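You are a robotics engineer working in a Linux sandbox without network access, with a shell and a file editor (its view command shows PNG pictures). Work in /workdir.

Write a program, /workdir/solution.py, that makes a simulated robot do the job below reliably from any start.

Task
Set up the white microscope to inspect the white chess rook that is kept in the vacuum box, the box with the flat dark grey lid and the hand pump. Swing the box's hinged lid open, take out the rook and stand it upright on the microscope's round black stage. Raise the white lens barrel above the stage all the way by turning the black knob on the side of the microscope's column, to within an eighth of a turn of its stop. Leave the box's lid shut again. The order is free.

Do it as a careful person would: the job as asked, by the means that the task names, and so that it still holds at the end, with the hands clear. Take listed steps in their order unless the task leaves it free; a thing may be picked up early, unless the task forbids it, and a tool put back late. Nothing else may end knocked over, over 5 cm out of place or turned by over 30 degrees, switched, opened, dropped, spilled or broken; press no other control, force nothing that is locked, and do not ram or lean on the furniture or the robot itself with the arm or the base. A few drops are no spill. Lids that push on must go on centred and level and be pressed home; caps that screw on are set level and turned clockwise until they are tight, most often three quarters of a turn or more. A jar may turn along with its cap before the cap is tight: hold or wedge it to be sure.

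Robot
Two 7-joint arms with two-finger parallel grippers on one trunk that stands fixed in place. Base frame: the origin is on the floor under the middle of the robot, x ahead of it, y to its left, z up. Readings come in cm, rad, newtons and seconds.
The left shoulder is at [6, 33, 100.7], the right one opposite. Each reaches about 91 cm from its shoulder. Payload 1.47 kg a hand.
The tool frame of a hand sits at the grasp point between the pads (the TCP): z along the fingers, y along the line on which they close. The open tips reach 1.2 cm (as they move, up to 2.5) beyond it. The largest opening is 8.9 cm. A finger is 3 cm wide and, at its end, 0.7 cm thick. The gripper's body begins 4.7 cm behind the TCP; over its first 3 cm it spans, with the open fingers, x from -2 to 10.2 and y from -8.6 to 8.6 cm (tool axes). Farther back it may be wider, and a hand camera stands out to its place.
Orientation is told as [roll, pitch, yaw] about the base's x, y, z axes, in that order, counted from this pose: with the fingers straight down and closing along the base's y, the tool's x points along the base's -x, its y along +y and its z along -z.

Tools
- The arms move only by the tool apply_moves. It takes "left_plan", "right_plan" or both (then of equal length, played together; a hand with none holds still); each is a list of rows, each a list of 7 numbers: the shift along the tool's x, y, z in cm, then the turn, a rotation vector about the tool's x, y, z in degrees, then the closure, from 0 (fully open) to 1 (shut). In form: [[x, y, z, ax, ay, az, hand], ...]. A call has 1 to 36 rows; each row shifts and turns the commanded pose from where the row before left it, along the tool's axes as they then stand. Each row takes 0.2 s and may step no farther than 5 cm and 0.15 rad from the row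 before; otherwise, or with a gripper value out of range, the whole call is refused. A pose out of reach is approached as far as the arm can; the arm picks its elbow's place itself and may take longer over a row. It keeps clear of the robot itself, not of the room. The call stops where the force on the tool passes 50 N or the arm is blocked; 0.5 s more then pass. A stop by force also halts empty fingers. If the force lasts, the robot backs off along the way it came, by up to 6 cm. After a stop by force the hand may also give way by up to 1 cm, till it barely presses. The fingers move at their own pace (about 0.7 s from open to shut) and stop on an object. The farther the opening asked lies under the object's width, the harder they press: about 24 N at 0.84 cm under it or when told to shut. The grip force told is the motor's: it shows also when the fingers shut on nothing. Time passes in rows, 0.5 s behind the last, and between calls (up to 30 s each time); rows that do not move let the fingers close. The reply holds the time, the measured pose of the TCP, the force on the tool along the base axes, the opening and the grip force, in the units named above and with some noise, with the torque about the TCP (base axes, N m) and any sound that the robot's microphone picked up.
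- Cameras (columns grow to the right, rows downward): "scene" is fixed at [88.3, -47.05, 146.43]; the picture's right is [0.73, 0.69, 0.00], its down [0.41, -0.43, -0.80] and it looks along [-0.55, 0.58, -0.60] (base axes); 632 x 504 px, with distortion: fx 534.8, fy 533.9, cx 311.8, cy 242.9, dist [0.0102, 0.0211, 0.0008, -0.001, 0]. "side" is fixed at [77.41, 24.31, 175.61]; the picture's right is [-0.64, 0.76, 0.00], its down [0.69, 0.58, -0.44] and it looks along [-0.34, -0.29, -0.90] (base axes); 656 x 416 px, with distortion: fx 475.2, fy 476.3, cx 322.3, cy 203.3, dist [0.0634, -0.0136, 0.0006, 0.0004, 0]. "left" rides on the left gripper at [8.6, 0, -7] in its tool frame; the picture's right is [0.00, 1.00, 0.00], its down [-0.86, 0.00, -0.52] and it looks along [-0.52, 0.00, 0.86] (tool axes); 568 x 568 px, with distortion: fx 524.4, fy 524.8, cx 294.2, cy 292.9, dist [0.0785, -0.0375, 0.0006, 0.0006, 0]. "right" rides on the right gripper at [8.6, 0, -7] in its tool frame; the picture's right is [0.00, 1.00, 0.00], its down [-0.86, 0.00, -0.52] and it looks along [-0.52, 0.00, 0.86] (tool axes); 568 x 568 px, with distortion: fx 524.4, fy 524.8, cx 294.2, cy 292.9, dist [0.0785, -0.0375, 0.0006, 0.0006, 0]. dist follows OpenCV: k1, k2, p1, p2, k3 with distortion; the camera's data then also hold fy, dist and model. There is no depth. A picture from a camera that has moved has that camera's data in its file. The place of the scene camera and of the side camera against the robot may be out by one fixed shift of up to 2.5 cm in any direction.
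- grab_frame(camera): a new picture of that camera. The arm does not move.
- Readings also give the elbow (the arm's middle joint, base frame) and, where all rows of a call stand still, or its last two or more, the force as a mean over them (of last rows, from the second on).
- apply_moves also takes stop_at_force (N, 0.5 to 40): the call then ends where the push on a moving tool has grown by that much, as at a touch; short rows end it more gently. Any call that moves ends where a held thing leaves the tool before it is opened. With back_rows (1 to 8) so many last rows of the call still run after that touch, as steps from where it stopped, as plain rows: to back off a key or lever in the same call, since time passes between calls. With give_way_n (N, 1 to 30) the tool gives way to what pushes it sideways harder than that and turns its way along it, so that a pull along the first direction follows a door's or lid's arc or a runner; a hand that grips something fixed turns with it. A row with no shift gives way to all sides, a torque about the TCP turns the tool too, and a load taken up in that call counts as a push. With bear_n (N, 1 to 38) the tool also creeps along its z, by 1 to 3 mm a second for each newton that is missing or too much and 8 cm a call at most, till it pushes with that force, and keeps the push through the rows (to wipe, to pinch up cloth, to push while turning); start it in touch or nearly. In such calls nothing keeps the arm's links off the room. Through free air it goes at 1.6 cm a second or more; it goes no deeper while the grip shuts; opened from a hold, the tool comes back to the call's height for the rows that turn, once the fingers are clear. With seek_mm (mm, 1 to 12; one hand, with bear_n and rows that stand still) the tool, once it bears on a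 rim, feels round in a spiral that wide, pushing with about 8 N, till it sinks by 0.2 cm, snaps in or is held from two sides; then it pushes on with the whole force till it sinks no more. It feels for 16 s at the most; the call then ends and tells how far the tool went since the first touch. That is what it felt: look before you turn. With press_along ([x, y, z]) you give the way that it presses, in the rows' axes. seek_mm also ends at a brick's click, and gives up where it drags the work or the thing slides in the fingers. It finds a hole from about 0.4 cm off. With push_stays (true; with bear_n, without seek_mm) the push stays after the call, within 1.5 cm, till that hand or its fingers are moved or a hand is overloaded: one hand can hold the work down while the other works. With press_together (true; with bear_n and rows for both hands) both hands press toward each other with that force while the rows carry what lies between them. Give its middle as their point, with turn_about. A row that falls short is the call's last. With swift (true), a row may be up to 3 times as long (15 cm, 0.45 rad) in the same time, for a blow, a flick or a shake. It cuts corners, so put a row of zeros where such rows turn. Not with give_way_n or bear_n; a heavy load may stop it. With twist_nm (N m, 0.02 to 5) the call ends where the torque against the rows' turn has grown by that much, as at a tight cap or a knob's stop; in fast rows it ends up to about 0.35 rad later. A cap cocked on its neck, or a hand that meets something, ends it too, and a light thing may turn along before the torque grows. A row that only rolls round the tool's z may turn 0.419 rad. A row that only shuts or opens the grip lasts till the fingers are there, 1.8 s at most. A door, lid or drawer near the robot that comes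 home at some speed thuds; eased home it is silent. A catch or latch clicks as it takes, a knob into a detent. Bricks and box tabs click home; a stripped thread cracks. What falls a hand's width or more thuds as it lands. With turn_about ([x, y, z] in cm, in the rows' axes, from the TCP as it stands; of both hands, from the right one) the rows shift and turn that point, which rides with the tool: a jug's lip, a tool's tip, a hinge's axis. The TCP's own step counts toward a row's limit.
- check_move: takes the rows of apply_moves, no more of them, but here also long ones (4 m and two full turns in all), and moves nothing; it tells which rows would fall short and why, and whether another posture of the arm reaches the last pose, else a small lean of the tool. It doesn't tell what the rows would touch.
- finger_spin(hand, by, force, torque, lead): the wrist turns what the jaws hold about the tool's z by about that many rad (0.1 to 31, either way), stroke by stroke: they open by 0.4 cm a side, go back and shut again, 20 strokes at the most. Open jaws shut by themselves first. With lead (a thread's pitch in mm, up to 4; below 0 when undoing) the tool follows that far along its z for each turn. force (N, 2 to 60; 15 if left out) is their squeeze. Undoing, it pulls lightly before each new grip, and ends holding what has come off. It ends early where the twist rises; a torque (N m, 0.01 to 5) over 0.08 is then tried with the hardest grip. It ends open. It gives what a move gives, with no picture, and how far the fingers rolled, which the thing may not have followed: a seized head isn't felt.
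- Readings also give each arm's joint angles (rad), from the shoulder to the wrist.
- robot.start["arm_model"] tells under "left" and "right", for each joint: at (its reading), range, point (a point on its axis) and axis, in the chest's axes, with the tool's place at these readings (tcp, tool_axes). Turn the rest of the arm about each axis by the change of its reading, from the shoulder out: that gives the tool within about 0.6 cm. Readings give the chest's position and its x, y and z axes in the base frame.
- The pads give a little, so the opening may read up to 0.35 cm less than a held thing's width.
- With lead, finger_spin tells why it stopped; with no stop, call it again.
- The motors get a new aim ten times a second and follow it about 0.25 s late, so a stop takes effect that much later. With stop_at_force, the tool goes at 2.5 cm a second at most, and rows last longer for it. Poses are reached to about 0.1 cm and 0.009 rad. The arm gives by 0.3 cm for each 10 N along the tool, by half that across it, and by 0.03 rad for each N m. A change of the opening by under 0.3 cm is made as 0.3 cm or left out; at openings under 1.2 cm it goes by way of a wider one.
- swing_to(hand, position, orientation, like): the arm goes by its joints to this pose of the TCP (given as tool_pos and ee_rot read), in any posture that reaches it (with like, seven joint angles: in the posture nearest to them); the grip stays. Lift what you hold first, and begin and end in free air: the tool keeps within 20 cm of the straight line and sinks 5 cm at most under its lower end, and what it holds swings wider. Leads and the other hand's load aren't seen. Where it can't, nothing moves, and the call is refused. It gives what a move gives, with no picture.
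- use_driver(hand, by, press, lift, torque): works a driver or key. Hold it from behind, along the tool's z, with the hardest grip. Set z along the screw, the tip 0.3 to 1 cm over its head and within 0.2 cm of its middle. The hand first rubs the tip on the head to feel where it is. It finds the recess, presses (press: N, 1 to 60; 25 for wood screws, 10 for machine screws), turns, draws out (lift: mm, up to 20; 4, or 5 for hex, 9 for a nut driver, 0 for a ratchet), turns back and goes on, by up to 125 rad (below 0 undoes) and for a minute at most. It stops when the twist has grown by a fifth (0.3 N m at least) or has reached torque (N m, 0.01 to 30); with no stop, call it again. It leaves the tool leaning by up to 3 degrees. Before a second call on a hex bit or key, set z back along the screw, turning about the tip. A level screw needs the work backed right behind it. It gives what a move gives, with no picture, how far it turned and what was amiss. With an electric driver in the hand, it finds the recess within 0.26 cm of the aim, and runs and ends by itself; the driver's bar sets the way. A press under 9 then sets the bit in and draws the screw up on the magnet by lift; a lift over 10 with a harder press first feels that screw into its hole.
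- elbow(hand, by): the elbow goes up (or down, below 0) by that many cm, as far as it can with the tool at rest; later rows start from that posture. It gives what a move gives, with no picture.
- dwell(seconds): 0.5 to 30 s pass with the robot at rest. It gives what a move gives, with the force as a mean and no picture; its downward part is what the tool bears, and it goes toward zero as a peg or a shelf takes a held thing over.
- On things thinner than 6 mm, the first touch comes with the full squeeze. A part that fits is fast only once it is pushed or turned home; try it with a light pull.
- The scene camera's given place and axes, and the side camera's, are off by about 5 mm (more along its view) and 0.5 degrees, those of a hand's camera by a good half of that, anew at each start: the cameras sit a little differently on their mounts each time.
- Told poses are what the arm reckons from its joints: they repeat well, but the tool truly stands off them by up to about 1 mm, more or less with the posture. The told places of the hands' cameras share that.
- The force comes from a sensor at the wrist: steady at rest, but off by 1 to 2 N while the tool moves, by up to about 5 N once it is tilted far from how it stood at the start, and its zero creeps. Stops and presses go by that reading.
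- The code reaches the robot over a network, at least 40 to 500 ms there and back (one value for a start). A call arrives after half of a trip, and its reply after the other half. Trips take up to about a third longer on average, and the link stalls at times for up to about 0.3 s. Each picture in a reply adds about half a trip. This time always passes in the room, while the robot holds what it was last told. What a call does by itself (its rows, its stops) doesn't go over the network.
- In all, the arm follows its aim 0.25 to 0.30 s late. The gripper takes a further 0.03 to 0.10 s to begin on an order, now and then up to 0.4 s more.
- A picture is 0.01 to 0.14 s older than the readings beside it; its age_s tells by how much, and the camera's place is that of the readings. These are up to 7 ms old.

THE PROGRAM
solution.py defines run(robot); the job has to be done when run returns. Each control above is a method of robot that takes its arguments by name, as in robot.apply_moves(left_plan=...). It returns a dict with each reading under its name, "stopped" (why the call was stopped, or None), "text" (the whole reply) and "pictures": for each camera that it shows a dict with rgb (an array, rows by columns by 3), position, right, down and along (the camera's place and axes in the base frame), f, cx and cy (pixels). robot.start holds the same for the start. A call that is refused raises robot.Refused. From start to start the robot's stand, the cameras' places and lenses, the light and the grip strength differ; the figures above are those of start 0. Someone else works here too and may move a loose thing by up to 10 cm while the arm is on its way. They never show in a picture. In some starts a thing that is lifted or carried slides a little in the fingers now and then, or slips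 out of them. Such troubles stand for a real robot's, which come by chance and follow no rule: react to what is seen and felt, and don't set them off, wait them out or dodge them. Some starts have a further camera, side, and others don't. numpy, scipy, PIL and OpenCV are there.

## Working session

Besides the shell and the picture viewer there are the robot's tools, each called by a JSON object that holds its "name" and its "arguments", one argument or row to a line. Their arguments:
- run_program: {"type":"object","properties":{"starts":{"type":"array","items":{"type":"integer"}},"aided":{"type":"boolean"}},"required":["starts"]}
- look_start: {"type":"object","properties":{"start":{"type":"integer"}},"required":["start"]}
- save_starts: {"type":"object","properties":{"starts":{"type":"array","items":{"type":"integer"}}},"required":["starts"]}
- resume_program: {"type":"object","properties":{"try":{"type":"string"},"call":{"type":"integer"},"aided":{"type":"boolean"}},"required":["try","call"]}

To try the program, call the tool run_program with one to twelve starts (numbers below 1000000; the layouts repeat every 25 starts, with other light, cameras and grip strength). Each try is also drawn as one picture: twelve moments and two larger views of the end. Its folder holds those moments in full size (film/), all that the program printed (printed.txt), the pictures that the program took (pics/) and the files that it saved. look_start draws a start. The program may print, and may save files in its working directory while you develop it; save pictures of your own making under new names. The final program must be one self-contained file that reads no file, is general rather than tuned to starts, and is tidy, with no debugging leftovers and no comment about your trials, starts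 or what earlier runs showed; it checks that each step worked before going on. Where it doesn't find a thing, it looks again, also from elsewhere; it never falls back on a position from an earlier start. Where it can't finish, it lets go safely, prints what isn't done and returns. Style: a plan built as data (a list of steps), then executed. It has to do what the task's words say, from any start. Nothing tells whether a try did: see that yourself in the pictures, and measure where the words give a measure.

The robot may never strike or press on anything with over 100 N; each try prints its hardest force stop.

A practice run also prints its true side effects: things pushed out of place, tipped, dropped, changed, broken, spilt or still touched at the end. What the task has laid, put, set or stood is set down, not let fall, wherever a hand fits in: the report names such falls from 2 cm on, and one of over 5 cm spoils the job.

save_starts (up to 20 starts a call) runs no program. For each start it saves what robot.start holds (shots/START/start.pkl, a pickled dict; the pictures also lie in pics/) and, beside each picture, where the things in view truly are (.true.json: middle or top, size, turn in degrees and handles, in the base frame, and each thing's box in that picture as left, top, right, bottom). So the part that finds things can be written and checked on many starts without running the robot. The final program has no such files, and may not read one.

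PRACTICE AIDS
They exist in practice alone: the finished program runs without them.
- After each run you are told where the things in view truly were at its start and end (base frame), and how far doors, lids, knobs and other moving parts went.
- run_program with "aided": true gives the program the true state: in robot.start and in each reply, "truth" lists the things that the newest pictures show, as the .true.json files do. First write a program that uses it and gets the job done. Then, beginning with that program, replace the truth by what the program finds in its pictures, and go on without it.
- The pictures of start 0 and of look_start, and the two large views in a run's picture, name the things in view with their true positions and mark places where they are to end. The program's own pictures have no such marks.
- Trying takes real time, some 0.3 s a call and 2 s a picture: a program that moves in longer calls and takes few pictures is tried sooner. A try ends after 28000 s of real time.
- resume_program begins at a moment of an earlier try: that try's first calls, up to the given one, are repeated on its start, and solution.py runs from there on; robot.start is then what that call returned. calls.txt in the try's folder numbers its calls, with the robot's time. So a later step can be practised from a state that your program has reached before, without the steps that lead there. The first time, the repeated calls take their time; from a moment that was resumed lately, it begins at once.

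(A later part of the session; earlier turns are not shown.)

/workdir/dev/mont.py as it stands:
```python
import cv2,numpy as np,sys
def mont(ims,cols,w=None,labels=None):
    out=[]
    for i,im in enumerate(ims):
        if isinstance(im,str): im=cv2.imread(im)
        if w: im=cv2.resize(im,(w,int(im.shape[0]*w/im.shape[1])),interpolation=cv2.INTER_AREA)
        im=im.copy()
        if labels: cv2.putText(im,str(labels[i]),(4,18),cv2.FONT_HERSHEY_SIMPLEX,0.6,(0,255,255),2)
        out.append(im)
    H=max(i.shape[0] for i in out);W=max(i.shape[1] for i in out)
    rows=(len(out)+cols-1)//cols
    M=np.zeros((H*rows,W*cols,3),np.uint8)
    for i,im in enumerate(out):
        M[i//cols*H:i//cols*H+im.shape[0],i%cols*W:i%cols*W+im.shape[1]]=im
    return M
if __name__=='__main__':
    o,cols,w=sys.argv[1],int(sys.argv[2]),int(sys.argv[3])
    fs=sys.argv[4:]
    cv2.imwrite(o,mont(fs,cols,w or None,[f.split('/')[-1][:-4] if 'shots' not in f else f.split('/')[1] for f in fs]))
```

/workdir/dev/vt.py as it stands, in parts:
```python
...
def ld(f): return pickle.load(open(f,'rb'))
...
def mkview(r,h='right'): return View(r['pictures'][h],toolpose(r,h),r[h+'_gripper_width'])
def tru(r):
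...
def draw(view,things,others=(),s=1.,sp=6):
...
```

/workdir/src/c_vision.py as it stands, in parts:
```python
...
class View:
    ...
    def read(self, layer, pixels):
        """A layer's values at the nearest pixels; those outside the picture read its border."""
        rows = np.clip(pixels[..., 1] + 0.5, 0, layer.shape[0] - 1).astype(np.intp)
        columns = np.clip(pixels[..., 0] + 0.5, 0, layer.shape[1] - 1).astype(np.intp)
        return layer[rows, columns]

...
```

```bash
cd /workdir; cat src/a_geometry.py src/b_hand.py src/c_vision.py
```

```text
"""Set up the microscope for the chess rook that is kept in the vacuum box.

The right hand does the work and the looking.  The microscope, the box and the
rook are known by their shapes alone; where they are is found by fitting those
shapes' outlines to the hand camera's pictures.  Every motion is checked for
clearance against the fitted shapes before it is made.  The job is the list
PLAN at the end of this file.

Lengths are in cm, angles in degrees (joint angles in rad), poses are 4x4
matrices in the base frame.
"""
import itertools
from collections import namedtuple
from functools import lru_cache

import cv2
import numpy as np
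from scipy.optimize import least_squares
from scipy.spatial.transform import Rotation


class Setback(Exception):
    """A step did not work out this time."""


# ---------------------------------------------------------------- poses

def shift(x=0.0, y=0.0, z=0.0):
    pose = np.eye(4)
    pose[:3, 3] = x, y, z
    return pose


def turn(axis, degrees):
    i, j = {"x": (1, 2), "y": (2, 0), "z": (0, 1)}[axis]
    cos, sin = np.cos(np.radians(degrees)), np.sin(np.radians(degrees))
    pose = np.eye(4)
    pose[[i, i, j, j], [i, j, i, j]] = cos, -sin, sin, cos
    return pose


def pose_of(position, axes):
    pose = shift(*position)
    pose[:3, :3] = axes
    return pose


def to_base(pose, points):
    return np.asarray(points) @ pose[:3, :3].T + pose[:3, 3]


def to_own(pose, points):
    return (np.asarray(points) - pose[:3, 3]) @ pose[:3, :3]


def unit(vectors):
    vectors = np.asarray(vectors, float)
    return vectors / np.maximum(np.linalg.norm(vectors, axis=-1, keepdims=True), 1e-9)


def turn_between(start, end):
    """The rotation vector from one pose to another, in the first one's axes."""
    return Rotation.from_matrix(start[:3, :3].T @ end[:3, :3]).as_rotvec()


def gap(start, end):
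    return np.linalg.norm(end[:3, 3] - start[:3, 3])


def subdivide(poses, step, angle):
    """The straight way through the poses, in pieces of at most step cm and angle rad."""
    way = [poses[0]]
    for start, end in zip(poses, poses[1:]):
        rotation = turn_between(start, end)
        count = int(max(gap(start, end) / step, np.linalg.norm(rotation) / angle)) + 1
        for share in np.arange(1, count + 1) / count:
            way.append(pose_of(start[:3, 3] + share * (end[:3, 3] - start[:3, 3]),
                               start[:3, :3] @ Rotation.from_rotvec(share * rotation).as_matrix()))
    return way


# ---------------------------------------------------------------- shapes

# A part is a block or a drum (a cylinder along its own z).  Its shade tells how its
# outline stands out: LIGHT, DARK, either way (PLAIN), or not to be relied on (None).
Part = namedtuple("Part", "name pose half drum bevel shade opaque")
LIGHT, DARK, PLAIN = 1, -1, 0


def block(name, xs, ys, zs, bevel=0.0, shade=None, opaque=True):
    spans = np.array([xs, ys, zs], float)
    half = tuple((spans[:, 1] - spans[:, 0]) / 2)
    return Part(name, shift(*spans.mean(axis=1)), half, False, bevel, shade, opaque)


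def drum(name, centre, radius, length, along="z", shade=None, opaque=True):
    lie = turn("x", 90) if along == "y" else np.eye(4)
    return Part(name, shift(*centre) @ lie, (radius, radius, length / 2), True, 0.0, shade, opaque)


def moved(pose, parts):
    return [part._replace(pose=pose @ part.pose) for part in parts]


def distance(part, points):
    """How far points lie outside a part; below zero inside it."""
    own = np.abs(to_own(part.pose, points))
    if part.drum:
        over = np.stack([np.hypot(own[..., 0], own[..., 1]), own[..., 2]], axis=-1) - part.half[1:]
    else:
        over = own - part.half + part.bevel
    return np.linalg.norm(np.maximum(over, 0), axis=-1) + np.minimum(over.max(axis=-1), 0) - part.bevel


@lru_cache(maxsize=None)
def rim_points(half, is_drum, bevel):
    """Points along a part's edges, in its own frame; their hull is the part."""
    if is_drum:
        angles = np.linspace(0, 2 * np.pi, 40, endpoint=False)
        ring = np.stack([np.cos(angles), np.sin(angles)], axis=1) * half[0]
        return np.array([[*xy, z] for xy in ring for z in (-half[2], half[2])])
    grid = np.array(list(itertools.product(np.linspace(-1, 1, 7), repeat=3)))
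    edges = grid[(np.abs(grid) == 1).sum(axis=1) >= 2] * (np.array(half) - bevel)
    ball = unit(list(itertools.product((-1, 0, 1), repeat=3))) * bevel
    return np.unique((edges[:, None] + ball).reshape(-1, 3), axis=0)


class Thing:
    """A known shape.  Its state is x, y, z, heading, and the setting of its one joint."""

    def __init__(self, state):
        self.state = np.array(state, float)

    @property
    def position(self):
        return self.state[:3]

    @property
    def frame(self):
        return shift(*self.position) @ turn("z", self.state[3])

    def parts(self):
        return moved(self.frame, self.own_parts(self.state[4]))

    def with_joint(self, setting):
        return type(self)([*self.state[:4], setting])


class Microscope(Thing):
    """Origin on the bench under the stage's middle, x toward the column; joint: the barrel's rise."""

    name = "microscope"
    STAGE_HEIGHT, STAGE_RADIUS = 3.0, 4.5
    KNOB_FACE = (10.5, -6.0, 15.0)
    KNOB_WIDTH = 4.0
    FULL_RISE = 3.6
    # Places that show a colour, each with the weight that it has in the search.
    MARKS = ([((x, y, 3), "light", 1 / 12) for x, y in
              [(-9, 0), (-9, 4), (-9, 8), (-3, -8.3), (0, 6), (0, 8.3), (0, -6), (-6, 0), (5, -8.3),
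               (11.8, -8.3), (5, 8.3), (-4.3, -4.3)]]
             + [((x, y, 3), "light", -1 / 6) for x, y in
                [(-3.5, 0), (0, -3.5), (0, 3.5), (-2.5, -2.5), (-2.5, 2.5), (0, 0)]]
             + [((x, y, 3), "light", -1 / 12) for x, y in
                [(-13, -6), (-13, 6), (-7, -12), (2, -12), (11, -12), (-7, 12)]]
             + [((-7, -7.2, 3), "light", -1 / 6)])

    @staticmethod
    def own_parts(rise):
        head = [drum("barrel", (0, 0, 15.0), 2.5, 8.0, shade=LIGHT),
                drum("lens", (0, 0, 9.8), 1.7, 2.4, shade=DARK),
                block("bracket", (2.3, 9.0), (-1.7, 1.7), (13.0, 17.0), 0.4, LIGHT)]
        return [block("foot", (-10, 13), (-9.5, 9.5), (0, 3), 0.7, LIGHT),
                drum("stage", (0, 0, 3.0), 4.5, 0.02, shade=DARK),
                drum("lamp", (-7.3, 7.3, 3.0), 0.35, 0.02, shade=DARK),
                block("switch", (-9.0, -5.5), (-8.3, -6.1), (3, 5.6)),
                drum("column", (10.5, 0, 18), 1.3, 30, shade=PLAIN),
                drum("knob", (10.5, -5.0, 15), 2.0, 2.0, "y", DARK),
                block("screen", (7.0, 9.2), (-9, 9), (26, 37.5), 0.5, DARK),
                *moved(shift(z=rise), head)]


class VacuumBox(Thing):
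    """Origin on the bench under the chamber's middle, x toward the hinge; joint: the lid's angle."""

    name = "vacuum box"
    FLOOR_HEIGHT, INSIDE = 1.6, 11.2
    HINGE = (12.0, 0.0, 10.4)
    TAB_REACH = 26.4
    MARKS = ([((-8.5, -16.2, 5.7), "red", 1.0)]
             + [((7, y, 16.8), "teal", 1 / 3) for y in (-19, -16.5, -14)]
             + [((x, y, 1.6), "grey", 1 / 6) for x in (-11, -4) for y in (-8, 1, 10)]
             + [((x, y, 0), "grey", -1 / 6) for x, y in
                [(-15, -17), (-15, -6), (-15, 10), (-10, 15.5), (0, 15.5), (10, 15.5)]])

    @classmethod
    def own_parts(cls, angle):
        lid = [block("lid", (-24, 0), (-12, 12), (0, 0.7), 0.3, PLAIN),
               block("tab", (-26.4, -24), (-2.1, 2.1), (0.1, 0.7), 0.2, PLAIN)]
        sides = [(-12, -cls.INSIDE), (cls.INSIDE, 12)]
        walls = ([block("wall", side, (-12, 12), (1.6, 10.4), opaque=False) for side in sides]
                 + [block("wall", (-12, 12), side, (1.6, 10.4), opaque=False) for side in sides])
        return [block("plate", (-12.5, 12.5), (-20, 13), (0, 1.6), 0.6, PLAIN),
                block("console", (-12, 1), (-20, -12.5), (1.6, 5), 0.5, PLAIN),
                drum("button", (-8.5, -16.2, 5.35), 1.0, 0.7, shade=PLAIN),
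                drum("pump", (7, -16.5, 7.3), 2.0, 11.4, shade=PLAIN),
                drum("pump handle", (7, -16.5, 16), 1.0, 8, "y", PLAIN),
                *walls, *moved(shift(*cls.HINGE) @ turn("y", angle), lid)]


class Rook(Thing):
    """Origin in its middle; joint: how far its crown leans from the vertical, toward its heading."""

    name = "rook"
    RADIUS, HEIGHT = 1.55, 5.2

    @staticmethod
    def own_parts(lean):
        return moved(turn("y", lean), [drum("rook foot", (0, 0, -2.25), 1.6, 0.7, shade=PLAIN),
                                       drum("rook shaft", (0, 0, -0.2), 0.95, 2.8, shade=PLAIN),
                                       drum("rook crown", (0, 0, 1.85), 1.3, 1.3, shade=PLAIN)])


# ---------------------------------------------------------------- the hand's shape

FULL_OPENING = 8.9
HAND_CAMERA = pose_of((8.6, 0, -7), np.array([[0, -0.854, -0.52], [1, 0, 0], [0, -0.52, 0.854]]))


def finger_tip(opening):
    """How far the finger tips reach beyond the TCP: the fingers ride on 5.5 cm links."""
    return np.sqrt(5.5 ** 2 - (opening / 2 - 0.9) ** 2) - 3.0


def finger_parts(opening):
    tip, pad = finger_tip(opening), opening / 2
    finger = [block("pad", (-1.5, 1.5), (pad, pad + 0.7), (tip - 4.5, tip)),
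              block("finger", (-1.5, 1.5), (pad + 0.3, pad + 1.3), (tip - 4.5, tip - 1.8)),
              block("knuckle", (-1.7, 1.7), (pad, pad + 3.4), (tip - 7, tip - 3.6))]
    return finger + moved(turn("z", 180), finger)


# ---------------------------------------------------------------- seeing

class View:
    """A picture without its distortion, the camera's pose, and the pixels that no finger hides."""

    def __init__(self, picture, tool=None, opening=FULL_OPENING):
        self.focus = np.array([picture["f"], picture.get("fy", picture["f"])])
        self.centre = np.array([picture["cx"], picture["cy"]])
        lens = np.array([[self.focus[0], 0, self.centre[0]], [0, self.focus[1], self.centre[1]], [0, 0, 1]])
        bend = np.array(picture.get("dist", np.zeros(5)), float)
        rgb = np.asarray(picture["rgb"], np.float32) / 255
        self.image = cv2.GaussianBlur(cv2.undistort(rgb, lens, bend), (0, 0), 0.8)
        axes = np.array([picture["right"], picture["down"], picture["along"]], float).T
        self.pose = pose_of(picture["position"], Rotation.from_matrix(axes).as_matrix())
        self.free = (cv2.undistort(np.ones(rgb.shape[:2], np.float32), lens, bend) > 0.99).astype(np.uint8)
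        if tool is not None:
            for part in moved(tool, finger_parts(opening)):
                pixels, depth = self.project(to_base(part.pose, rim_points(*part[2:5])))
                cv2.fillConvexPoly(self.free, cv2.convexHull(pixels[depth > 1].astype(np.int32)), 0)
        self.free = cv2.erode(self.free, np.ones((21, 21), np.uint8))
        self.free[:5] = self.free[-5:] = self.free[:, :5] = self.free[:, -5:] = 0

    def project(self, points, correction=np.eye(4)):
        own = to_own(self.pose @ correction, points)
        depth = own[..., 2]
        return own[..., :2] / np.maximum(depth, 0.5)[..., None] * self.focus + self.centre, depth

    def read(self, layer, pixels):
        """A layer's values at the nearest pixels; those outside the picture read its border."""
        rows = np.clip(pixels[..., 1] + 0.5, 0, layer.shape[0] - 1).astype(np.intp)
        columns = np.clip(pixels[..., 0] + 0.5, 0, layer.shape[1] - 1).astype(np.intp)
        return layer[rows, columns]

    def colours(self):
        """Layers from 0 to 1 that tell how light, red, teal and grey each pixel is."""
        smooth = cv2.GaussianBlur(self.image, (0, 0), 2) + 0.03
        red, green, blue = smooth.transpose(2, 0, 1)
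        level = smooth.min(axis=2)
        layers = {"light": level / np.percentile(level, 98),
                  "red": (red - np.maximum(green, blue)) / red * 4 - 1.2,
                  "teal": (np.minimum(green, blue) - red) / green * 4 - 0.4,
                  "grey": 1.4 - (red - green) / red * 6}
        return {name: np.clip(layer, 0, 1) * self.free for name, layer in layers.items()}


def outline(view, parts, others, spacing):
    """Visible points on the parts' outlines: part number, place in that part, outward direction."""
    numbers, places, normals = [], [], []
    for number, part in enumerate(parts):
        if part.shade is None:
            continue
        rim = rim_points(*part[2:5])
        pixels, depth = view.project(to_base(part.pose, rim))
        rim, pixels = rim[depth > 2], pixels[depth > 2]
        if len(rim) < 3:
            continue
        first = cv2.convexHull(pixels.astype(np.float32), returnPoints=False).ravel()
        second = np.roll(first, -1)
        sides = pixels[second] - pixels[first]
        lengths = np.linalg.norm(sides, axis=1)
        ends = np.cumsum(lengths)
        marks = np.arange(spacing / 2, ends[-1], max(spacing, ends[-1] / 400))
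        side = np.searchsorted(ends, marks)
        share = (1 - (ends[side] - marks) / lengths[side])[:, None]
        own = rim[first[side]] * (1 - share) + rim[second[side]] * share
        points = to_base(part.pose, own)
        seen = view.read(view.free, view.project(points)[0]) > 0
        ray = points[seen, None] + unit(view.pose[:3, 3] - points[seen])[:, None] * RAY_STEPS[:, None]
        hidden = np.zeros(len(ray), bool)
        for other in [*parts, *others]:
            if other is not part and other.opaque:
                hidden |= (distance(other, ray) < 0.02 * RAY_STEPS - 0.01).any(axis=1)
        seen[seen] = ~hidden
        numbers += [number] * seen.sum()
        places += list(own[seen])
        normals += list(unit(sides[side[seen]])[:, ::-1] * (1, -1))
    return np.array(numbers, int), np.reshape(places, (-1, 3)), np.reshape(normals, (-1, 2))


RAY_STEPS = np.concatenate([np.arange(0.25, 3, 0.35), np.arange(3, 24, 0.8)])


def outline_pixels(view, parts, numbers, places, correction=np.eye(4)):
    poses = np.array([part.pose for part in parts])[numbers]
    return view.project(np.einsum("nij,nj->ni", poses[:, :3, :3], places) + poses[:, :3, 3], correction)[0]


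def nearest_edges(view, pixels, normals, shades, reach):
    """For each outline point: how far out the picture's edge lies, and how clear it is (0 to 1)."""
    offsets = np.arange(-reach - 2, reach + 2.1, 0.5)
    along = normals[:, None, None, ::-1] * (1, -1) * np.array([-2, 0, 2])[:, None]
    grid = (pixels[:, None, None] + normals[:, None, None] * offsets[:, None, None] + along).astype(np.float32)
    grid = grid.reshape(len(pixels), -1, 2)
    strips = cv2.remap(view.image, grid[..., 0], grid[..., 1], cv2.INTER_LINEAR, borderMode=cv2.BORDER_REPLICATE)
    strips = strips.reshape(len(pixels), len(offsets), 3, 3).mean(axis=2)
    change = strips[:, :-4] - strips[:, 4:]
    lighter_inside = change.mean(axis=2)
    strength = np.abs(lighter_inside) + 2 * np.linalg.norm(change - lighter_inside[..., None], axis=2)
    strength *= lighter_inside * shades[:, None] >= 0
    before, here, after = strength[:, :-2], strength[:, 1:-1], strength[:, 2:]
    offsets = offsets[3:-3]
    contrast = here / (strips.mean(axis=(1, 2))[:, None] + 0.1)
    merit = (here >= before) * (here > after) * np.sqrt(contrast) * np.exp(-(offsets / reach) ** 2)
    best = np.arange(len(pixels)), merit.argmax(axis=1)
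    peak = 0.25 * (after - before)[best] / np.maximum((2 * here - before - after)[best], 1e-6)
    return offsets[best[1]] + np.clip(peak, -0.25, 0.25), np.clip(contrast[best] / 0.08 - 0.4, 0, 1) * (merit[best] > 0)


def match(view, thing, others, reach, spacing=6):
    """The thing's outline points in a view, and the edges that they should lie on."""
    parts = thing.parts()
    numbers, places, normals = outline(view, parts, others, spacing)
    if len(numbers) == 0:
        return numbers, places, normals, np.zeros((0, 2)), np.zeros(0), np.zeros(0)
    pixels = outline_pixels(view, parts, numbers, places)
    shades = np.array([parts[number].shade for number in numbers])
    offsets, clear = nearest_edges(view, pixels, normals, shades, reach)
    return numbers, places, normals, pixels + normals * offsets[:, None], offsets, clear


def agreement(thing, views, others=(), spacing=6):
    """The share of the thing's visible outline that lies on edges, in the view where it is least."""
    shares = []
    for view in views:
        *_, offsets, clear = match(view, thing, others, 4, spacing)
        shares.append((clear * np.exp(-(offsets / 2) ** 2)).sum() / max(len(clear), 20))
    return min(shares)


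def small_motion(values):
    return pose_of(values[:3], Rotation.from_rotvec(values[3:], degrees=True).as_matrix())


MOUNT_DOUBT = np.array([0.3, 0.3, 0.3, 0.3, 0.3, 0.3])


def fit(thing, doubt, views, others=(), reaches=(14, 7, 4, 3), spacing=6, mount=False):
    """Fit a thing's state to the views; doubt tells how far each of its values may be off.

    With mount, the error of the camera's seat is fitted too: the views are corrected for it,
    and the correction is returned beside the thing.
    """
    doubt = np.concatenate([doubt, MOUNT_DOUBT * mount])
    free = np.flatnonzero(doubt)
    guess, told, kind = np.concatenate([thing.state, np.zeros(6)]), [view.pose for view in views], type(thing)

    def unpack(scaled):
        values = guess.copy()
        values[free] += scaled * doubt[free]
        return kind(values[:5]), small_motion(values[5:])

    def misfit(scaled, matches, tolerance):
        trial, trial_seat = unpack(scaled)
        parts, errors = trial.parts(), [scaled]
        for view, (numbers, places, normals, edges, _, clear) in zip(views, matches):
            pixels = outline_pixels(view, parts, numbers, places, np.linalg.inv(seat) @ trial_seat)
            off = ((pixels - edges) * normals).sum(axis=1) / tolerance
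            errors.append(np.sqrt(clear * np.log1p(off ** 2)) * np.sign(off))
        return np.concatenate(errors)

    scaled, seat = np.zeros(len(free)), np.eye(4)
    for reach in reaches:
        matches = [match(view, thing, others, reach, spacing) for view in views]
        scaled = least_squares(misfit, scaled, args=(matches, reach / 4), max_nfev=12).x
        thing, seat = unpack(scaled)
        for view, pose in zip(views, told):
            view.pose = pose @ seat
    return thing, seat
```

```bash
cd /workdir; cat dev/vt.py; cat dev/kin.py; cat solution.py
```

```text
import sys,glob,os,pickle
sys.path.insert(0,'/workdir/dev')
for f in sorted(glob.glob('/workdir/src/[abc]_*.py')): exec(compile(open(f).read(),f,'exec'))
from mont import mont
np.set_printoptions(suppress=True,precision=2,linewidth=200)
def ld(f): return pickle.load(open(f,'rb'))
def toolpose(r,h='right'): return pose_of(r[h+'_tool_pos'],Rotation.from_euler('xyz',r[h+'_ee_rot']).as_matrix()@np.diag([-1.,1,-1]))
def mkview(r,h='right'): return View(r['pictures'][h],toolpose(r,h),r[h+'_gripper_width'])
def tru(r):
    T={t['name']:t for t in r['truth']}; out={}
    if 'microscope stage' in T:
        s=T['microscope stage']; rise=3.6-T['microscope head']['now'] if 'microscope head' in T else (300-T['microscope focus knob']['now'])*.012
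        out['mic']=Microscope([*s['top'][:2],74,s['yaw']+90,rise])
    if 'vacuum box lid' in T:
        l=T['vacuum box lid']; yaw=np.degrees(np.arctan2(-l['axis'][0],l['axis'][1])); a=l['now']
        h=to_base(turn('z',yaw)@shift(12,0,10.4)@turn('y',a),[-25.6,0,.4])
        out['box']=VacuumBox([*(np.array(l['handles'][0])-h)[:2],74,yaw,a])
    if 'resin rook' in T:
        t=T['resin rook']; out['rook']=Rook([*t['centre'],t['yaw'],t['tilt']])
    return out
def draw(view,things,others=(),s=1.,sp=6):
    im=(255*np.clip(view.image[...,::-1],0,1)**.7).astype(np.uint8); im[view.free==0]//=2
    im=cv2.resize(im,None,fx=s,fy=s,interpolation=cv2.INTER_CUBIC)
    for t in things:
        n,pl,no,e,off,cl=match(view,t,others,4,sp)
        for p,o,c,nn in zip(e,off,cl,no):
            q=(p-nn*o+.5)*s-.5; col=(0,255,0) if c>.5 and abs(o)<1.2 else (0,200,255) if c>.5 else (0,0,255)
            cv2.circle(im,tuple(int(v*16) for v in q),16,col,-1,cv2.LINE_AA,4)
    return im
import numpy as np,pickle
from scipy.spatial.transform import Rotation as Rot
from scipy.optimize import least_squares
S0=pickle.load(open('/workdir/shots/0/start.pkl','rb'))
AM=S0['arm_model']; CH=np.array([0,0,100.7])
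def fk(hand,q):
    m=AM[hand]; R=np.eye(3); t=np.zeros(3); pts=[]
    for i in range(7):
        a=np.array(m['axis'][i]);a=a/np.linalg.norm(a); p=np.array(m['point'][i])
        pts.append(R@p+t+CH)
        Ri=Rot.from_rotvec(a*(q[i]-m['at'][i])).as_matrix()
        t=R@(p-Ri@p)+t; R=R@Ri
    return R@np.array(m['tcp'])+t+CH, R@np.array(m['tool_axes']).T, np.array(pts)
def ik(hand,p,R,q0,w=0.02):
    m=AM[hand]; lo,hi=np.array(m['range']).T
    def f(q):
        P,Q,_=fk(hand,q)
        return np.r_[P-p,20*Rot.from_matrix(R.T@Q).as_rotvec(),w*(q-q0)]
    r=least_squares(f,np.clip(q0,lo+.03,hi-.03),bounds=(lo+.02,hi-.02))
    return r.x,np.linalg.norm(r.fun[:6])
def frame(z,x):
    z=np.array(z,float);z/=np.linalg.norm(z);x=np.array(x,float);x-=z*(x@z);x/=np.linalg.norm(x)
    return np.c_[x,np.cross(z,x),z]
def follow(hand,poses,q=None,show=True):
    q=np.array(AM[hand]['at']) if q is None else q
    p,R,_=fk(hand,q)
    for name,P,Q in poses:
        rv=Rot.from_matrix(R.T@Q).as_rotvec(); n=int(max(np.linalg.norm(P-p)/4,np.linalg.norm(rv)/.15,1))+1
        worst=0
        for k in range(1,n+1):
            q,e=ik(hand,p+(P-p)*k/n,R@Rot.from_rotvec(rv*k/n).as_matrix(),q); worst=max(worst,e)
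        p,R=np.array(P,float),Q
        pts=fk(hand,q)[2]
        if show: print(f'{name:14s}',np.round(q,2),'err %.2f'%worst,'elbow',np.round(pts[3]),'wrist',np.round(pts[4]))
    return q
def best(hand,p,R,seeds,show=''):
    m=AM[hand]; lo,hi=np.array(m['range']).T; out=[]
    for q0 in seeds:
        def f(q):
            P,Q,pts=fk(hand,q)
            return np.r_[P-p,20*Rot.from_matrix(R.T@Q).as_rotvec(),.05*((2*q-lo-hi)/(hi-lo))**4,.002*(pts[3,2]-135)]
        r=least_squares(f,np.clip(q0,lo+.03,hi-.03),bounds=(lo+.02,hi-.02))
        if np.linalg.norm(r.fun[:6])<.2: out.append((r.cost,r.x))
    out.sort(key=lambda t:t[0]); seen=[]
    for c,q in out:
        if any(np.abs(q-s).max()<.5 for s in seen): continue
        seen.append(q); pts=fk(hand,q)[2]
        print(f'{show:22s}',np.round(q,2),'elbow',np.round(pts[3]),'wrist',np.round(pts[4]))
    if not out: print(show,'none')
import numpy as np, cv2, pickle, time, os
from scipy.spatial.transform import Rotation as Rot
np.set_printoptions(suppress=True,precision=2,linewidth=200)
R0=np.diag([-1.,1,-1]); d=np.radians
def frame(z,x):
    z=np.array(z,float);z/=np.linalg.norm(z);x=np.array(x,float);x=x-z*(x@z);x/=np.linalg.norm(x)
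    return np.c_[x,np.cross(z,x),z]
class B:
    def __init__(s,robot):
        s.r=robot; s.last=robot.start; s.g={h:(0. if robot.start[h+'_gripper_width']>8.5 else 1-robot.start[h+'_gripper_width']/8.9) for h in('left','right')}; s.n=0
    def pose(s,h):
        return np.array(s.last[h+'_tool_pos'],float),Rot.from_euler('xyz',s.last[h+'_ee_rot']).as_matrix()@R0
    def rows(s,h,poses,step=4.,ang=.14):
        p,R=s.pose(h); out=[]
        for P,Q in poses:
            P=p if P is None else np.array(P,float); Q=R if Q is None else Q
            rv=Rot.from_matrix(R.T@Q).as_rotvec(); n=max(1,int(np.ceil(max(np.linalg.norm(P-p)/step,np.linalg.norm(rv)/ang))))
            for k in range(n):
                Rk=R@Rot.from_rotvec(rv*k/n).as_matrix()
                out.append([*map(float,Rk.T@(P-p)/n),*map(float,np.degrees(rv/n)),s.g[h]])
            p,R=P,Q
        return out
    def show(s,tag,h):
        r=s.last
        print(tag,'t',r['time_s'],h,r[h+'_tool_pos'],r[h+'_ee_rot'],'F',r[h+'_ft_force'],'T',r[h+'_ft_torque'],'w',r[h+'_gripper_width'],r[h+'_grasp_force'],'q',np.array(r[h+'_joint angles']),'STOP' if r['stopped'] else '',r['stopped'] or '')
    def path(s,h,poses,step=4.,ang=.14,tag='',**kw):
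        rows=s.rows(h,poses,step,ang)
        for i in range(0,len(rows),36):
            s.last=s.r.apply_moves(**{h+'_plan':rows[i:i+36]},**kw)
            if s.last['stopped']: break
        s.show(tag,h); return s.last
    def go(s,h,P,Q=None,**kw): return s.path(h,[(P,Q)],**kw)
    def grip(s,h,g):
        s.g[h]=float(g); s.last=s.r.apply_moves(**{h+'_plan':[[0,0,0,0,0,0,float(g)]]*2}); s.show('grip',h)
    def swing(s,h,P,Q,like=None):
        e=Rot.from_matrix(Q@R0).as_euler('xyz')
        kw={} if like is None else {'like':[float(v) for v in like]}
        s.last=s.r.swing_to(hand=h,position=[float(v) for v in P],orientation=[float(v) for v in e],**kw); s.show('swing',h)
    def snap(s,cam,name):
        r=s.r.grab_frame(camera=cam); r=dict(s.last,pictures=r['pictures'],truth=r.get('truth'))
        pickle.dump(r,open(name+'.pkl','wb')); return r
def aim(target,campos,up=(0,0,1)):
    """tool pose which puts the camera at campos looking at target; picture-up side toward `up`"""
    a=np.array(target,float)-campos; a/=np.linalg.norm(a)
    u=np.array(up,float); u=u-a*(u@a); u/=np.linalg.norm(u)
    c,sn=.854,.52
    R=frame(c*a+sn*u,c*u-sn*a)
    return np.array(campos,float)-R@[8.6,0,-7],R
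def tr(r,name):
    for t in r.get('truth') or []:
        if t['name']==name: return t
def cage(piv,phi,gap=3.5,back=0.):
    pitch=np.interp(phi,[0,100],[38,60]); dd=np.interp(phi,[8,25],[1.8,3.7])
    z=np.array([np.cos(d(pitch)),0,-np.sin(d(pitch))]); up=np.array([np.sin(d(pitch)),0,np.cos(d(pitch))])
    u=np.array([np.cos(d(phi)),0,-np.sin(d(phi))])
    E=piv-26.4*u
    L=E+dd*(z if phi<pitch else u)
    return L+up*gap/2-(2.45+back)*z, frame(z,[0,1,0])
def side(az,th=78): return frame([np.sin(d(th))*np.cos(d(az)),np.sin(d(th))*np.sin(d(az)),-np.cos(d(th))],[0,0,1])
def extra(r):
    known=('time_s','left_','right_','chest')
    print('     ',[l for l in r['text'].split('\n') if not l.startswith(known) and 'joints allow' not in l])
def run(robot):
    b=B(robot); h='right'; B.show=lambda s,tag,h: (s.last['stopped'] and print('STOP',s.last['time_s'],s.last['stopped'][:70],s.last[h+'_gripper_width'])) or [print('  ',l) for l in s.last['text'].split('\n') if 'sound' in l or 'heard' in l]
    T={}
    def snap(n,cam='right'):
        r=b.snap(cam,n)
        for t in r['truth']:
            k=t['name']; c=np.array(t.get('centre',t.get('top')))
            if k in T and k in('vacuum box','microscope stage') and np.linalg.norm(c-T[k][0])>.25: print('MOVED',n,k,T[k][0],c)
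            T[k]=(c,t)
        return r
    lid=tr(robot.start,'vacuum box lid'); piv=np.array(lid['pivot']); piv[1]=lid['centre'][1]
    st=np.array(tr(robot.start,'microscope stage')['top'])
    b.go('left',[30,42,125],frame([0,0,-1],[-1,0,0]))
    c=piv+[-12,0,-6]
    b.go(h,*aim(c+[-2,-3,5],c+[-20,-3,42],[-1,0,0])); snap('box0')
    b.go(h,*aim(st+[2,0,4],st+[-20,-14,36],[-1,.3,0])); snap('mic0')
    b.go(h,*aim(st+[2,0,4],st+[-4,-20,34],[0,1,0])); snap('mic1')
    b.swing(h,*aim(st+[5,0,8],st+[2,-26,26],[0,0,1]),like=[.6,.7,-.2,1.6,1.9,1.,-2.2]); snap('mic2')
    k=st+[10.5,-6,12]; Q=side(90,90); b.g[h]=1-5.6/8.9
    b.go(h,k+[0,-5,0],Q); snap('knob5')
    b.go(h,k,Q,step=1,stop_at_force=5)
    roll=lambda a: Q@Rot.from_rotvec([0,0,d(a)]).as_matrix()
    for i in range(5):
        b.grip(h,1); F=b.last['right_ft_force']
        r=b.go(h,k,roll(110),ang=.07,twist_nm=.25); print('stroke',F,r['right_ft_force'],r['right_ft_torque'],tr(r,'microscope focus knob')['now'])
        b.grip(h,1-5.6/8.9); b.go(h,k,Q)
        if r['stopped']: break
    b.go(h,k+[0,-5,0],Q); b.go(h,*aim(st+[5,0,10],st+[2,-26,26],[0,0,1])); r=snap('mic3'); print('knob',tr(r,'microscope focus knob')['now'])
    b.go(h,st+[-4,-22,30]); b.g[h]=1-3.5/8.9
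    b.swing(h,*aim(c+[-4,0,5],c+[-10,8,36],[0,1,0]),like=[.6,0,-.3,1.8,0,1.3,-1.2]); snap('box1')
    b.go(h,*cage(piv,-1.2,back=6)); snap('tab_pre')
    b.go(h,*cage(piv,-1.2),stop_at_force=6)
    r=b.path(h,[cage(piv,a) for a in np.linspace(0,99,36)]); print('lid',tr(r,'vacuum box lid')['now'])
    b.go(h,*cage(piv,99,back=7)); snap('lid_open')
    b.go(h,*aim(c+[0,-3,0],c+[-18,-3,40],[-1,.4,0])); r=snap('box2'); rk=np.array(tr(r,'resin rook')['centre']); print('rook',rk-c)
    Q=frame([0,0,-1],[-1,1,0]); b.g[h]=1-5.5/8.9
    for i in range(3):
        b.go(h,rk+[0,0,10],Q); r=snap('rook_above'); new=np.array(tr(r,'resin rook')['centre'])
        if np.linalg.norm(new-rk)<.3: break
        print('ROOK MOVED',new-rk); rk=new
    b.go(h,rk+[0,0,2.4],Q,step=1,stop_at_force=5); b.grip(h,1)
    def inhand(n):
        r=snap(n); t=tr(r,'resin rook'); P,R=b.pose(h)
        print(n,'w',r['right_gripper_width'],t and (R.T@(np.array(t['centre'])-P),t['tilt'],t['centre'])); return r['right_gripper_width']>2
    inhand('held0')
    spot=st+[0,-15,-3]; Q2=frame([0,0,-1],[-1,.5,0])
    b.path(h,[(rk+[0,0,13],Q),(spot+[0,0,17.2],Q2),(spot+[0,0,7],Q2)],step=2)
    if not inhand('held1'):
        b.go(h,b.pose(h)[0]+[0,0,20]); inhand('lost'); return
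    b.go(h,spot+[0,0,4],Q2,step=.4,stop_at_force=3); b.grip(h,1-5.5/8.9)
    b.go(h,spot+[0,0,20],Q2); r=snap('stood'); print(tr(r,'resin rook'))
    rk=np.array(tr(r,'resin rook')['centre']); Q=side(65); G=rk+[0,0,.6]-.6*Q[:,2]
    b.swing(h,G+[0,0,16]-3*Q[:,2],side(65,65),like=[.9,.3,-.3,2.2,2.2,.8,-2.6])
    b.go(h,G+[0,0,4]-5*Q[:,2],Q); r=snap('side_pre'); print('side_pre',np.array(tr(r,'resin rook')['centre'])-rk)
    b.go(h,G,Q,step=1,stop_at_force=5); b.grip(h,1); inhand('held2')
    Q3=side(100); G3=st+[0,0,3.2]-.6*Q3[:,2]; hz=Q3[:,2]*[1,1,0]
    b.path(h,[(G+[0,0,4.5],Q),(G3+[0,0,1.5]-8*hz,Q3)],step=1.5); inhand('held3')
    b.go(h,G3+[0,0,1.2],Q3,step=1.5)
    if not inhand('held4'):
        b.go(h,b.pose(h)[0]-12*hz+[0,0,8]); inhand('lost'); return
    b.go(h,G3+[0,0,-.8],Q3,step=.3,stop_at_force=3); b.grip(h,1-5/8.9)
    b.go(h,G3-7*hz+[0,0,1.5],Q3,step=1.5); r=snap('placed'); print(tr(r,'resin rook'),st)
    b.go(h,*aim(st+[2,0,6],st+[2,-26,26],[0,0,1])); snap('mic4')
    b.go(h,st+[-4,-22,30]); b.g[h]=1-3.5/8.9
    b.swing(h,*aim(c+[4,0,10],c+[-16,10,42],[0,1,0]),like=[.6,0,-.3,1.8,0,1.3,-1.2]); snap('box3')
    b.go(h,*cage(piv,99,back=7)); b.go(h,*cage(piv,99),stop_at_force=6)
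    r=b.path(h,[cage(piv,a) for a in np.r_[np.linspace(98,10,30),np.linspace(9,-1.2,12)]]); print('lid',tr(r,'vacuum box lid')['now'])
    b.go(h,*cage(piv,-1.2,back=6)); b.go(h,*aim(c+[-4,0,5],c+[-10,8,36],[0,1,0])); snap('box4')
```

```bash
cd /workdir; python -c "
import pickle
r=pickle.load(open('runs/007_start3/mic2.pkl','rb'))
for t in r['truth']: print(t)
r=pickle.load(open('runs/007_start3/box0.pkl','rb'))
for t in r['truth']: print(t)
print({k:v for k,v in r['pictures']['right'].items() if k!='rgb'})
"; cat dev/mont.py; ls runs/007_start2 runs/007_start3 runs/005_start0 runs/005_start1 runs/006_start0
```

```text
{'name': 'vacuum box lid', 'centre': [63.8, -17.5, 84.7], 'handles': [[50.4, -17.5, 84.8]], 'moves': 'turns', 'axis': [0.0, 1.0, 0.0], 'pivot': [76.0, -18.0, 84.4], 'now': -0.0, 'shut_open': [0.0, 100.0]}
{'name': 'microscope stage', 'top': [52.5, 30.0, 77.0], 'size': [9.0, 9.0], 'yaw': -90.0}
{'name': 'microscope focus knob', 'centre': [63.0, 25.3, 89.0], 'handles': [[63.0, 25.0, 89.0]], 'moves': 'turns', 'axis': [0.0, -1.0, 0.0], 'pivot': [63.0, 26.0, 89.0], 'now': 300.0, 'shut_open': [0.0, 300.0]}
{'name': 'microscope head', 'centre': [54.2, 30.0, 88.6], 'moves': 'slides', 'axis': [0.0, 0.0, -1.0], 'now': 3.6, 'shut_open': [0.0, 3.7]}
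{'name': 'microscope power switch', 'centre': [44.9, 22.8, 78.3], 'handles': [[44.7, 22.8, 78.9]], 'moves': 'turns', 'axis': [0.0, 1.0, 0.0], 'pivot': [45.5, 22.8, 77.0], 'now': -24.0, 'shut_open': [-24.0, 24.0]}
{'name': 'microscope', 'centre': [54.0, 30.0, 92.7], 'size': [19.0, 23.0, 37.5], 'yaw': -90.0, 'tilt': 0, 'foot_top_z': [74.0, 111.5]}
{'name': 'microscope cord', 'centre': [70.4, 20.8, 74.9], 'corners': [[77.2, 22.0, 75.7], [65.5, 26.0, 75.6], [68.2, 17.3, 74.4], [70.6, 16.5, 74.3]], 'top_z': 75.7}
{'name': 'microscope plug', 'centre': [80.0, 22.0, 75.3], 'size': [2.5, 2.6, 2.7], 'yaw': -90.0, 'tilt': 0, 'foot_top_z': [74.0, 76.7]}
{'name': 'white test lead', 'centre': [70.1, 37.4, 74.3], 'corners': [[71.2, 26.7, 74.3], [72.2, 47.8, 74.6], [68.2, 50.3, 74.6], [69.0, 26.4, 74.3]], 'top_z': 74.6}
{'name': 'insert press power switch', 'centre': [88.4, 2.2, 79.5], 'handles': [[88.1, 2.2, 80.1]], 'moves': 'turns', 'axis': [0.0, 1.0, 0.0], 'pivot': [89.0, 2.2, 78.2], 'now': -24.0, 'shut_open': [-24.0, 24.0]}
{'name': 'vacuum box', 'centre': [64.0, -21.0, 80.5], 'size': [33.0, 25.0, 13.0], 'yaw': -90.0, 'tilt': 0, 'foot_top_z': [74.0, 87.0]}
{'name': 'green test lead', 'centre': [77.1, 37.4, 74.3], 'corners': [[78.2, 26.7, 74.3], [79.2, 47.8, 74.6], [75.2, 50.3, 74.6], [76.0, 26.4, 74.3]], 'top_z': 74.6}
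{'name': 'insert press handle', 'centre': [95.3, 9.0, 95.7], 'handles': [[87.2, 9.0, 96.2]], 'moves': 'slides', 'axis': [0.0, 0.0, -1.0], 'now': -0.0, 'shut_open': [0.0, 6.2]}
{'name': 'insert press', 'centre': [96.0, 9.0, 88.5], 'size': [19.0, 21.0, 29.0], 'yaw': -90.0, 'tilt': 0, 'foot_top_z': [74.0, 103.0]}
{'name': 'vacuum box lid', 'centre': [63.8, -17.5, 84.7], 'handles': [[50.4, -17.5, 84.8]], 'moves': 'turns', 'axis': [0.0, 1.0, 0.0], 'pivot': [76.0, -18.0, 84.4], 'now': -0.0, 'shut_open': [0.0, 100.0]}
{'name': 'microscope stage', 'top': [52.5, 30.0, 77.0], 'size': [9.0, 9.0], 'yaw': -90.0}
{'name': 'microscope focus knob', 'centre': [63.0, 25.3, 89.0], 'handles': [[63.0, 25.0, 89.0]], 'moves': 'turns', 'axis': [0.0, -1.0, 0.0], 'pivot': [63.0, 26.0, 89.0], 'now': 300.0, 'shut_open': [0.0, 300.0]}
{'name': 'vacuum pump handle', 'centre': [71.0, -34.0, 90.0], 'handles': [[71.0, -34.0, 90.0]], 'moves': 'slides', 'axis': [0.0, 0.0, 1.0], 'now': -0.0, 'shut_open': [0.0, 7.0]}
{'name': 'vacuum box vent button', 'centre': [55.5, -33.7, 79.4], 'handles': [[55.5, -33.7, 79.7]], 'moves': 'slides', 'axis': [0.0, 0.0, -1.0], 'now': -0.0, 'shut_open': [0.0, 0.3]}
{'name': 'vacuum box', 'centre': [64.0, -21.0, 80.5], 'size': [33.0, 25.0, 13.0], 'yaw': -90.0, 'tilt': 0, 'foot_top_z': [74.0, 87.0]}
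{'position': array([ 44.01, -20.57, 120.34]), 'right': array([-0.0037,  1.    , -0.    ]), 'down': array([0.9014, 0.0033, 0.4329]), 'along': array([ 0.4329,  0.0015, -0.9014]), 'f': 524.4, 'cx': 294.2, 'cy': 292.9, 'fy': 524.8, 'dist': array([ 0.0785, -0.0375,  0.0006,  0.0006,  0.    ]), 'model': 'radial', 'age_s': 0.032}
import cv2,numpy as np,sys
def mont(ims,cols,w=None,labels=None):
    out=[]
    for i,im in enumerate(ims):
        if isinstance(im,str): im=cv2.imread(im)
        if w: im=cv2.resize(im,(w,int(im.shape[0]*w/im.shape[1])),interpolation=cv2.INTER_AREA)
        im=im.copy()
        if labels: cv2.putText(im,str(labels[i]),(4,18),cv2.FONT_HERSHEY_SIMPLEX,0.6,(0,255,255),2)
        out.append(im)
    H=max(i.shape[0] for i in out);W=max(i.shape[1] for i in out)
    rows=(len(out)+cols-1)//cols
    M=np.zeros((H*rows,W*cols,3),np.uint8)
    for i,im in enumerate(out):
        M[i//cols*H:i//cols*H+im.shape[0],i%cols*W:i%cols*W+im.shape[1]]=im
    return M
if __name__=='__main__':
    o,cols,w=sys.argv[1],int(sys.argv[2]),int(sys.argv[3])
    fs=sys.argv[4:]
    cv2.imwrite(o,mont(fs,cols,w or None,[f.split('/')[-1][:-4] if 'shots' not in f else f.split('/')[1] for f in fs]))
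runs/005_start0:
calls.txt
film
film.png
open.pkl
pics
printed.txt
rook0.pkl
rook1.pkl
rook_above.pkl
scene_open.pkl
solution.py
tab_in.pkl
tab_pre.pkl

runs/005_start1:
calls.txt
film
film.png
open.pkl
pics
printed.txt
rook0.pkl
rook1.pkl
rook_above.pkl
scene_open.pkl
solution.py
tab_in.pkl
tab_pre.pkl

runs/006_start0:
calls.txt
film
film.png
held_low.pkl
held_top.pkl
knob0.pkl
knob1.pkl
knob12.pkl
knob6.pkl
pics
printed.txt
side12.pkl
side6.pkl
solution.py
stood.pkl

runs/007_start2:
box0.pkl
box1.pkl
box2.pkl
calls.txt
film
film.png
held0.pkl
held1.pkl
knob5.pkl
lid_open.pkl
lost.pkl
mic0.pkl
mic1.pkl
mic2.pkl
mic3.pkl
pics
printed.txt
rook_above.pkl
solution.py
tab_pre.pkl

runs/007_start3:
box0.pkl
box1.pkl
box2.pkl
box3.pkl
box4.pkl
calls.txt
film
film.png
held0.pkl
held1.pkl
held2.pkl
held3.pkl
held4.pkl
knob5.pkl
lid_open.pkl
mic0.pkl
mic1.pkl
mic2.pkl
mic3.pkl
mic4.pkl
pics
placed.pkl
printed.txt
rook_above.pkl
side_pre.pkl
solution.py
stood.pkl
tab_pre.pkl
```

```bash
cd /workdir; cat > /tmp/t1.py <<'E'
exec(open('/workdir/dev/vt.py').read())
ims=[]
for n in ['mic0','mic1','mic2','mic3']:
    r=ld(f'/workdir/runs/007_start2/{n}.pkl'); v=mkview(r); t=tru(r)
    m,_=fit(t['mic'],[1,1,1,2,0],[v])
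    ims.append(draw(v,[m],s=1.4))
cv2.imwrite('/workdir/view/a.png',np.vstack([np.hstack(ims[:2]),np.hstack(ims[2:])]))
E
python /tmp/t1.py
```

```text
(no output)
```

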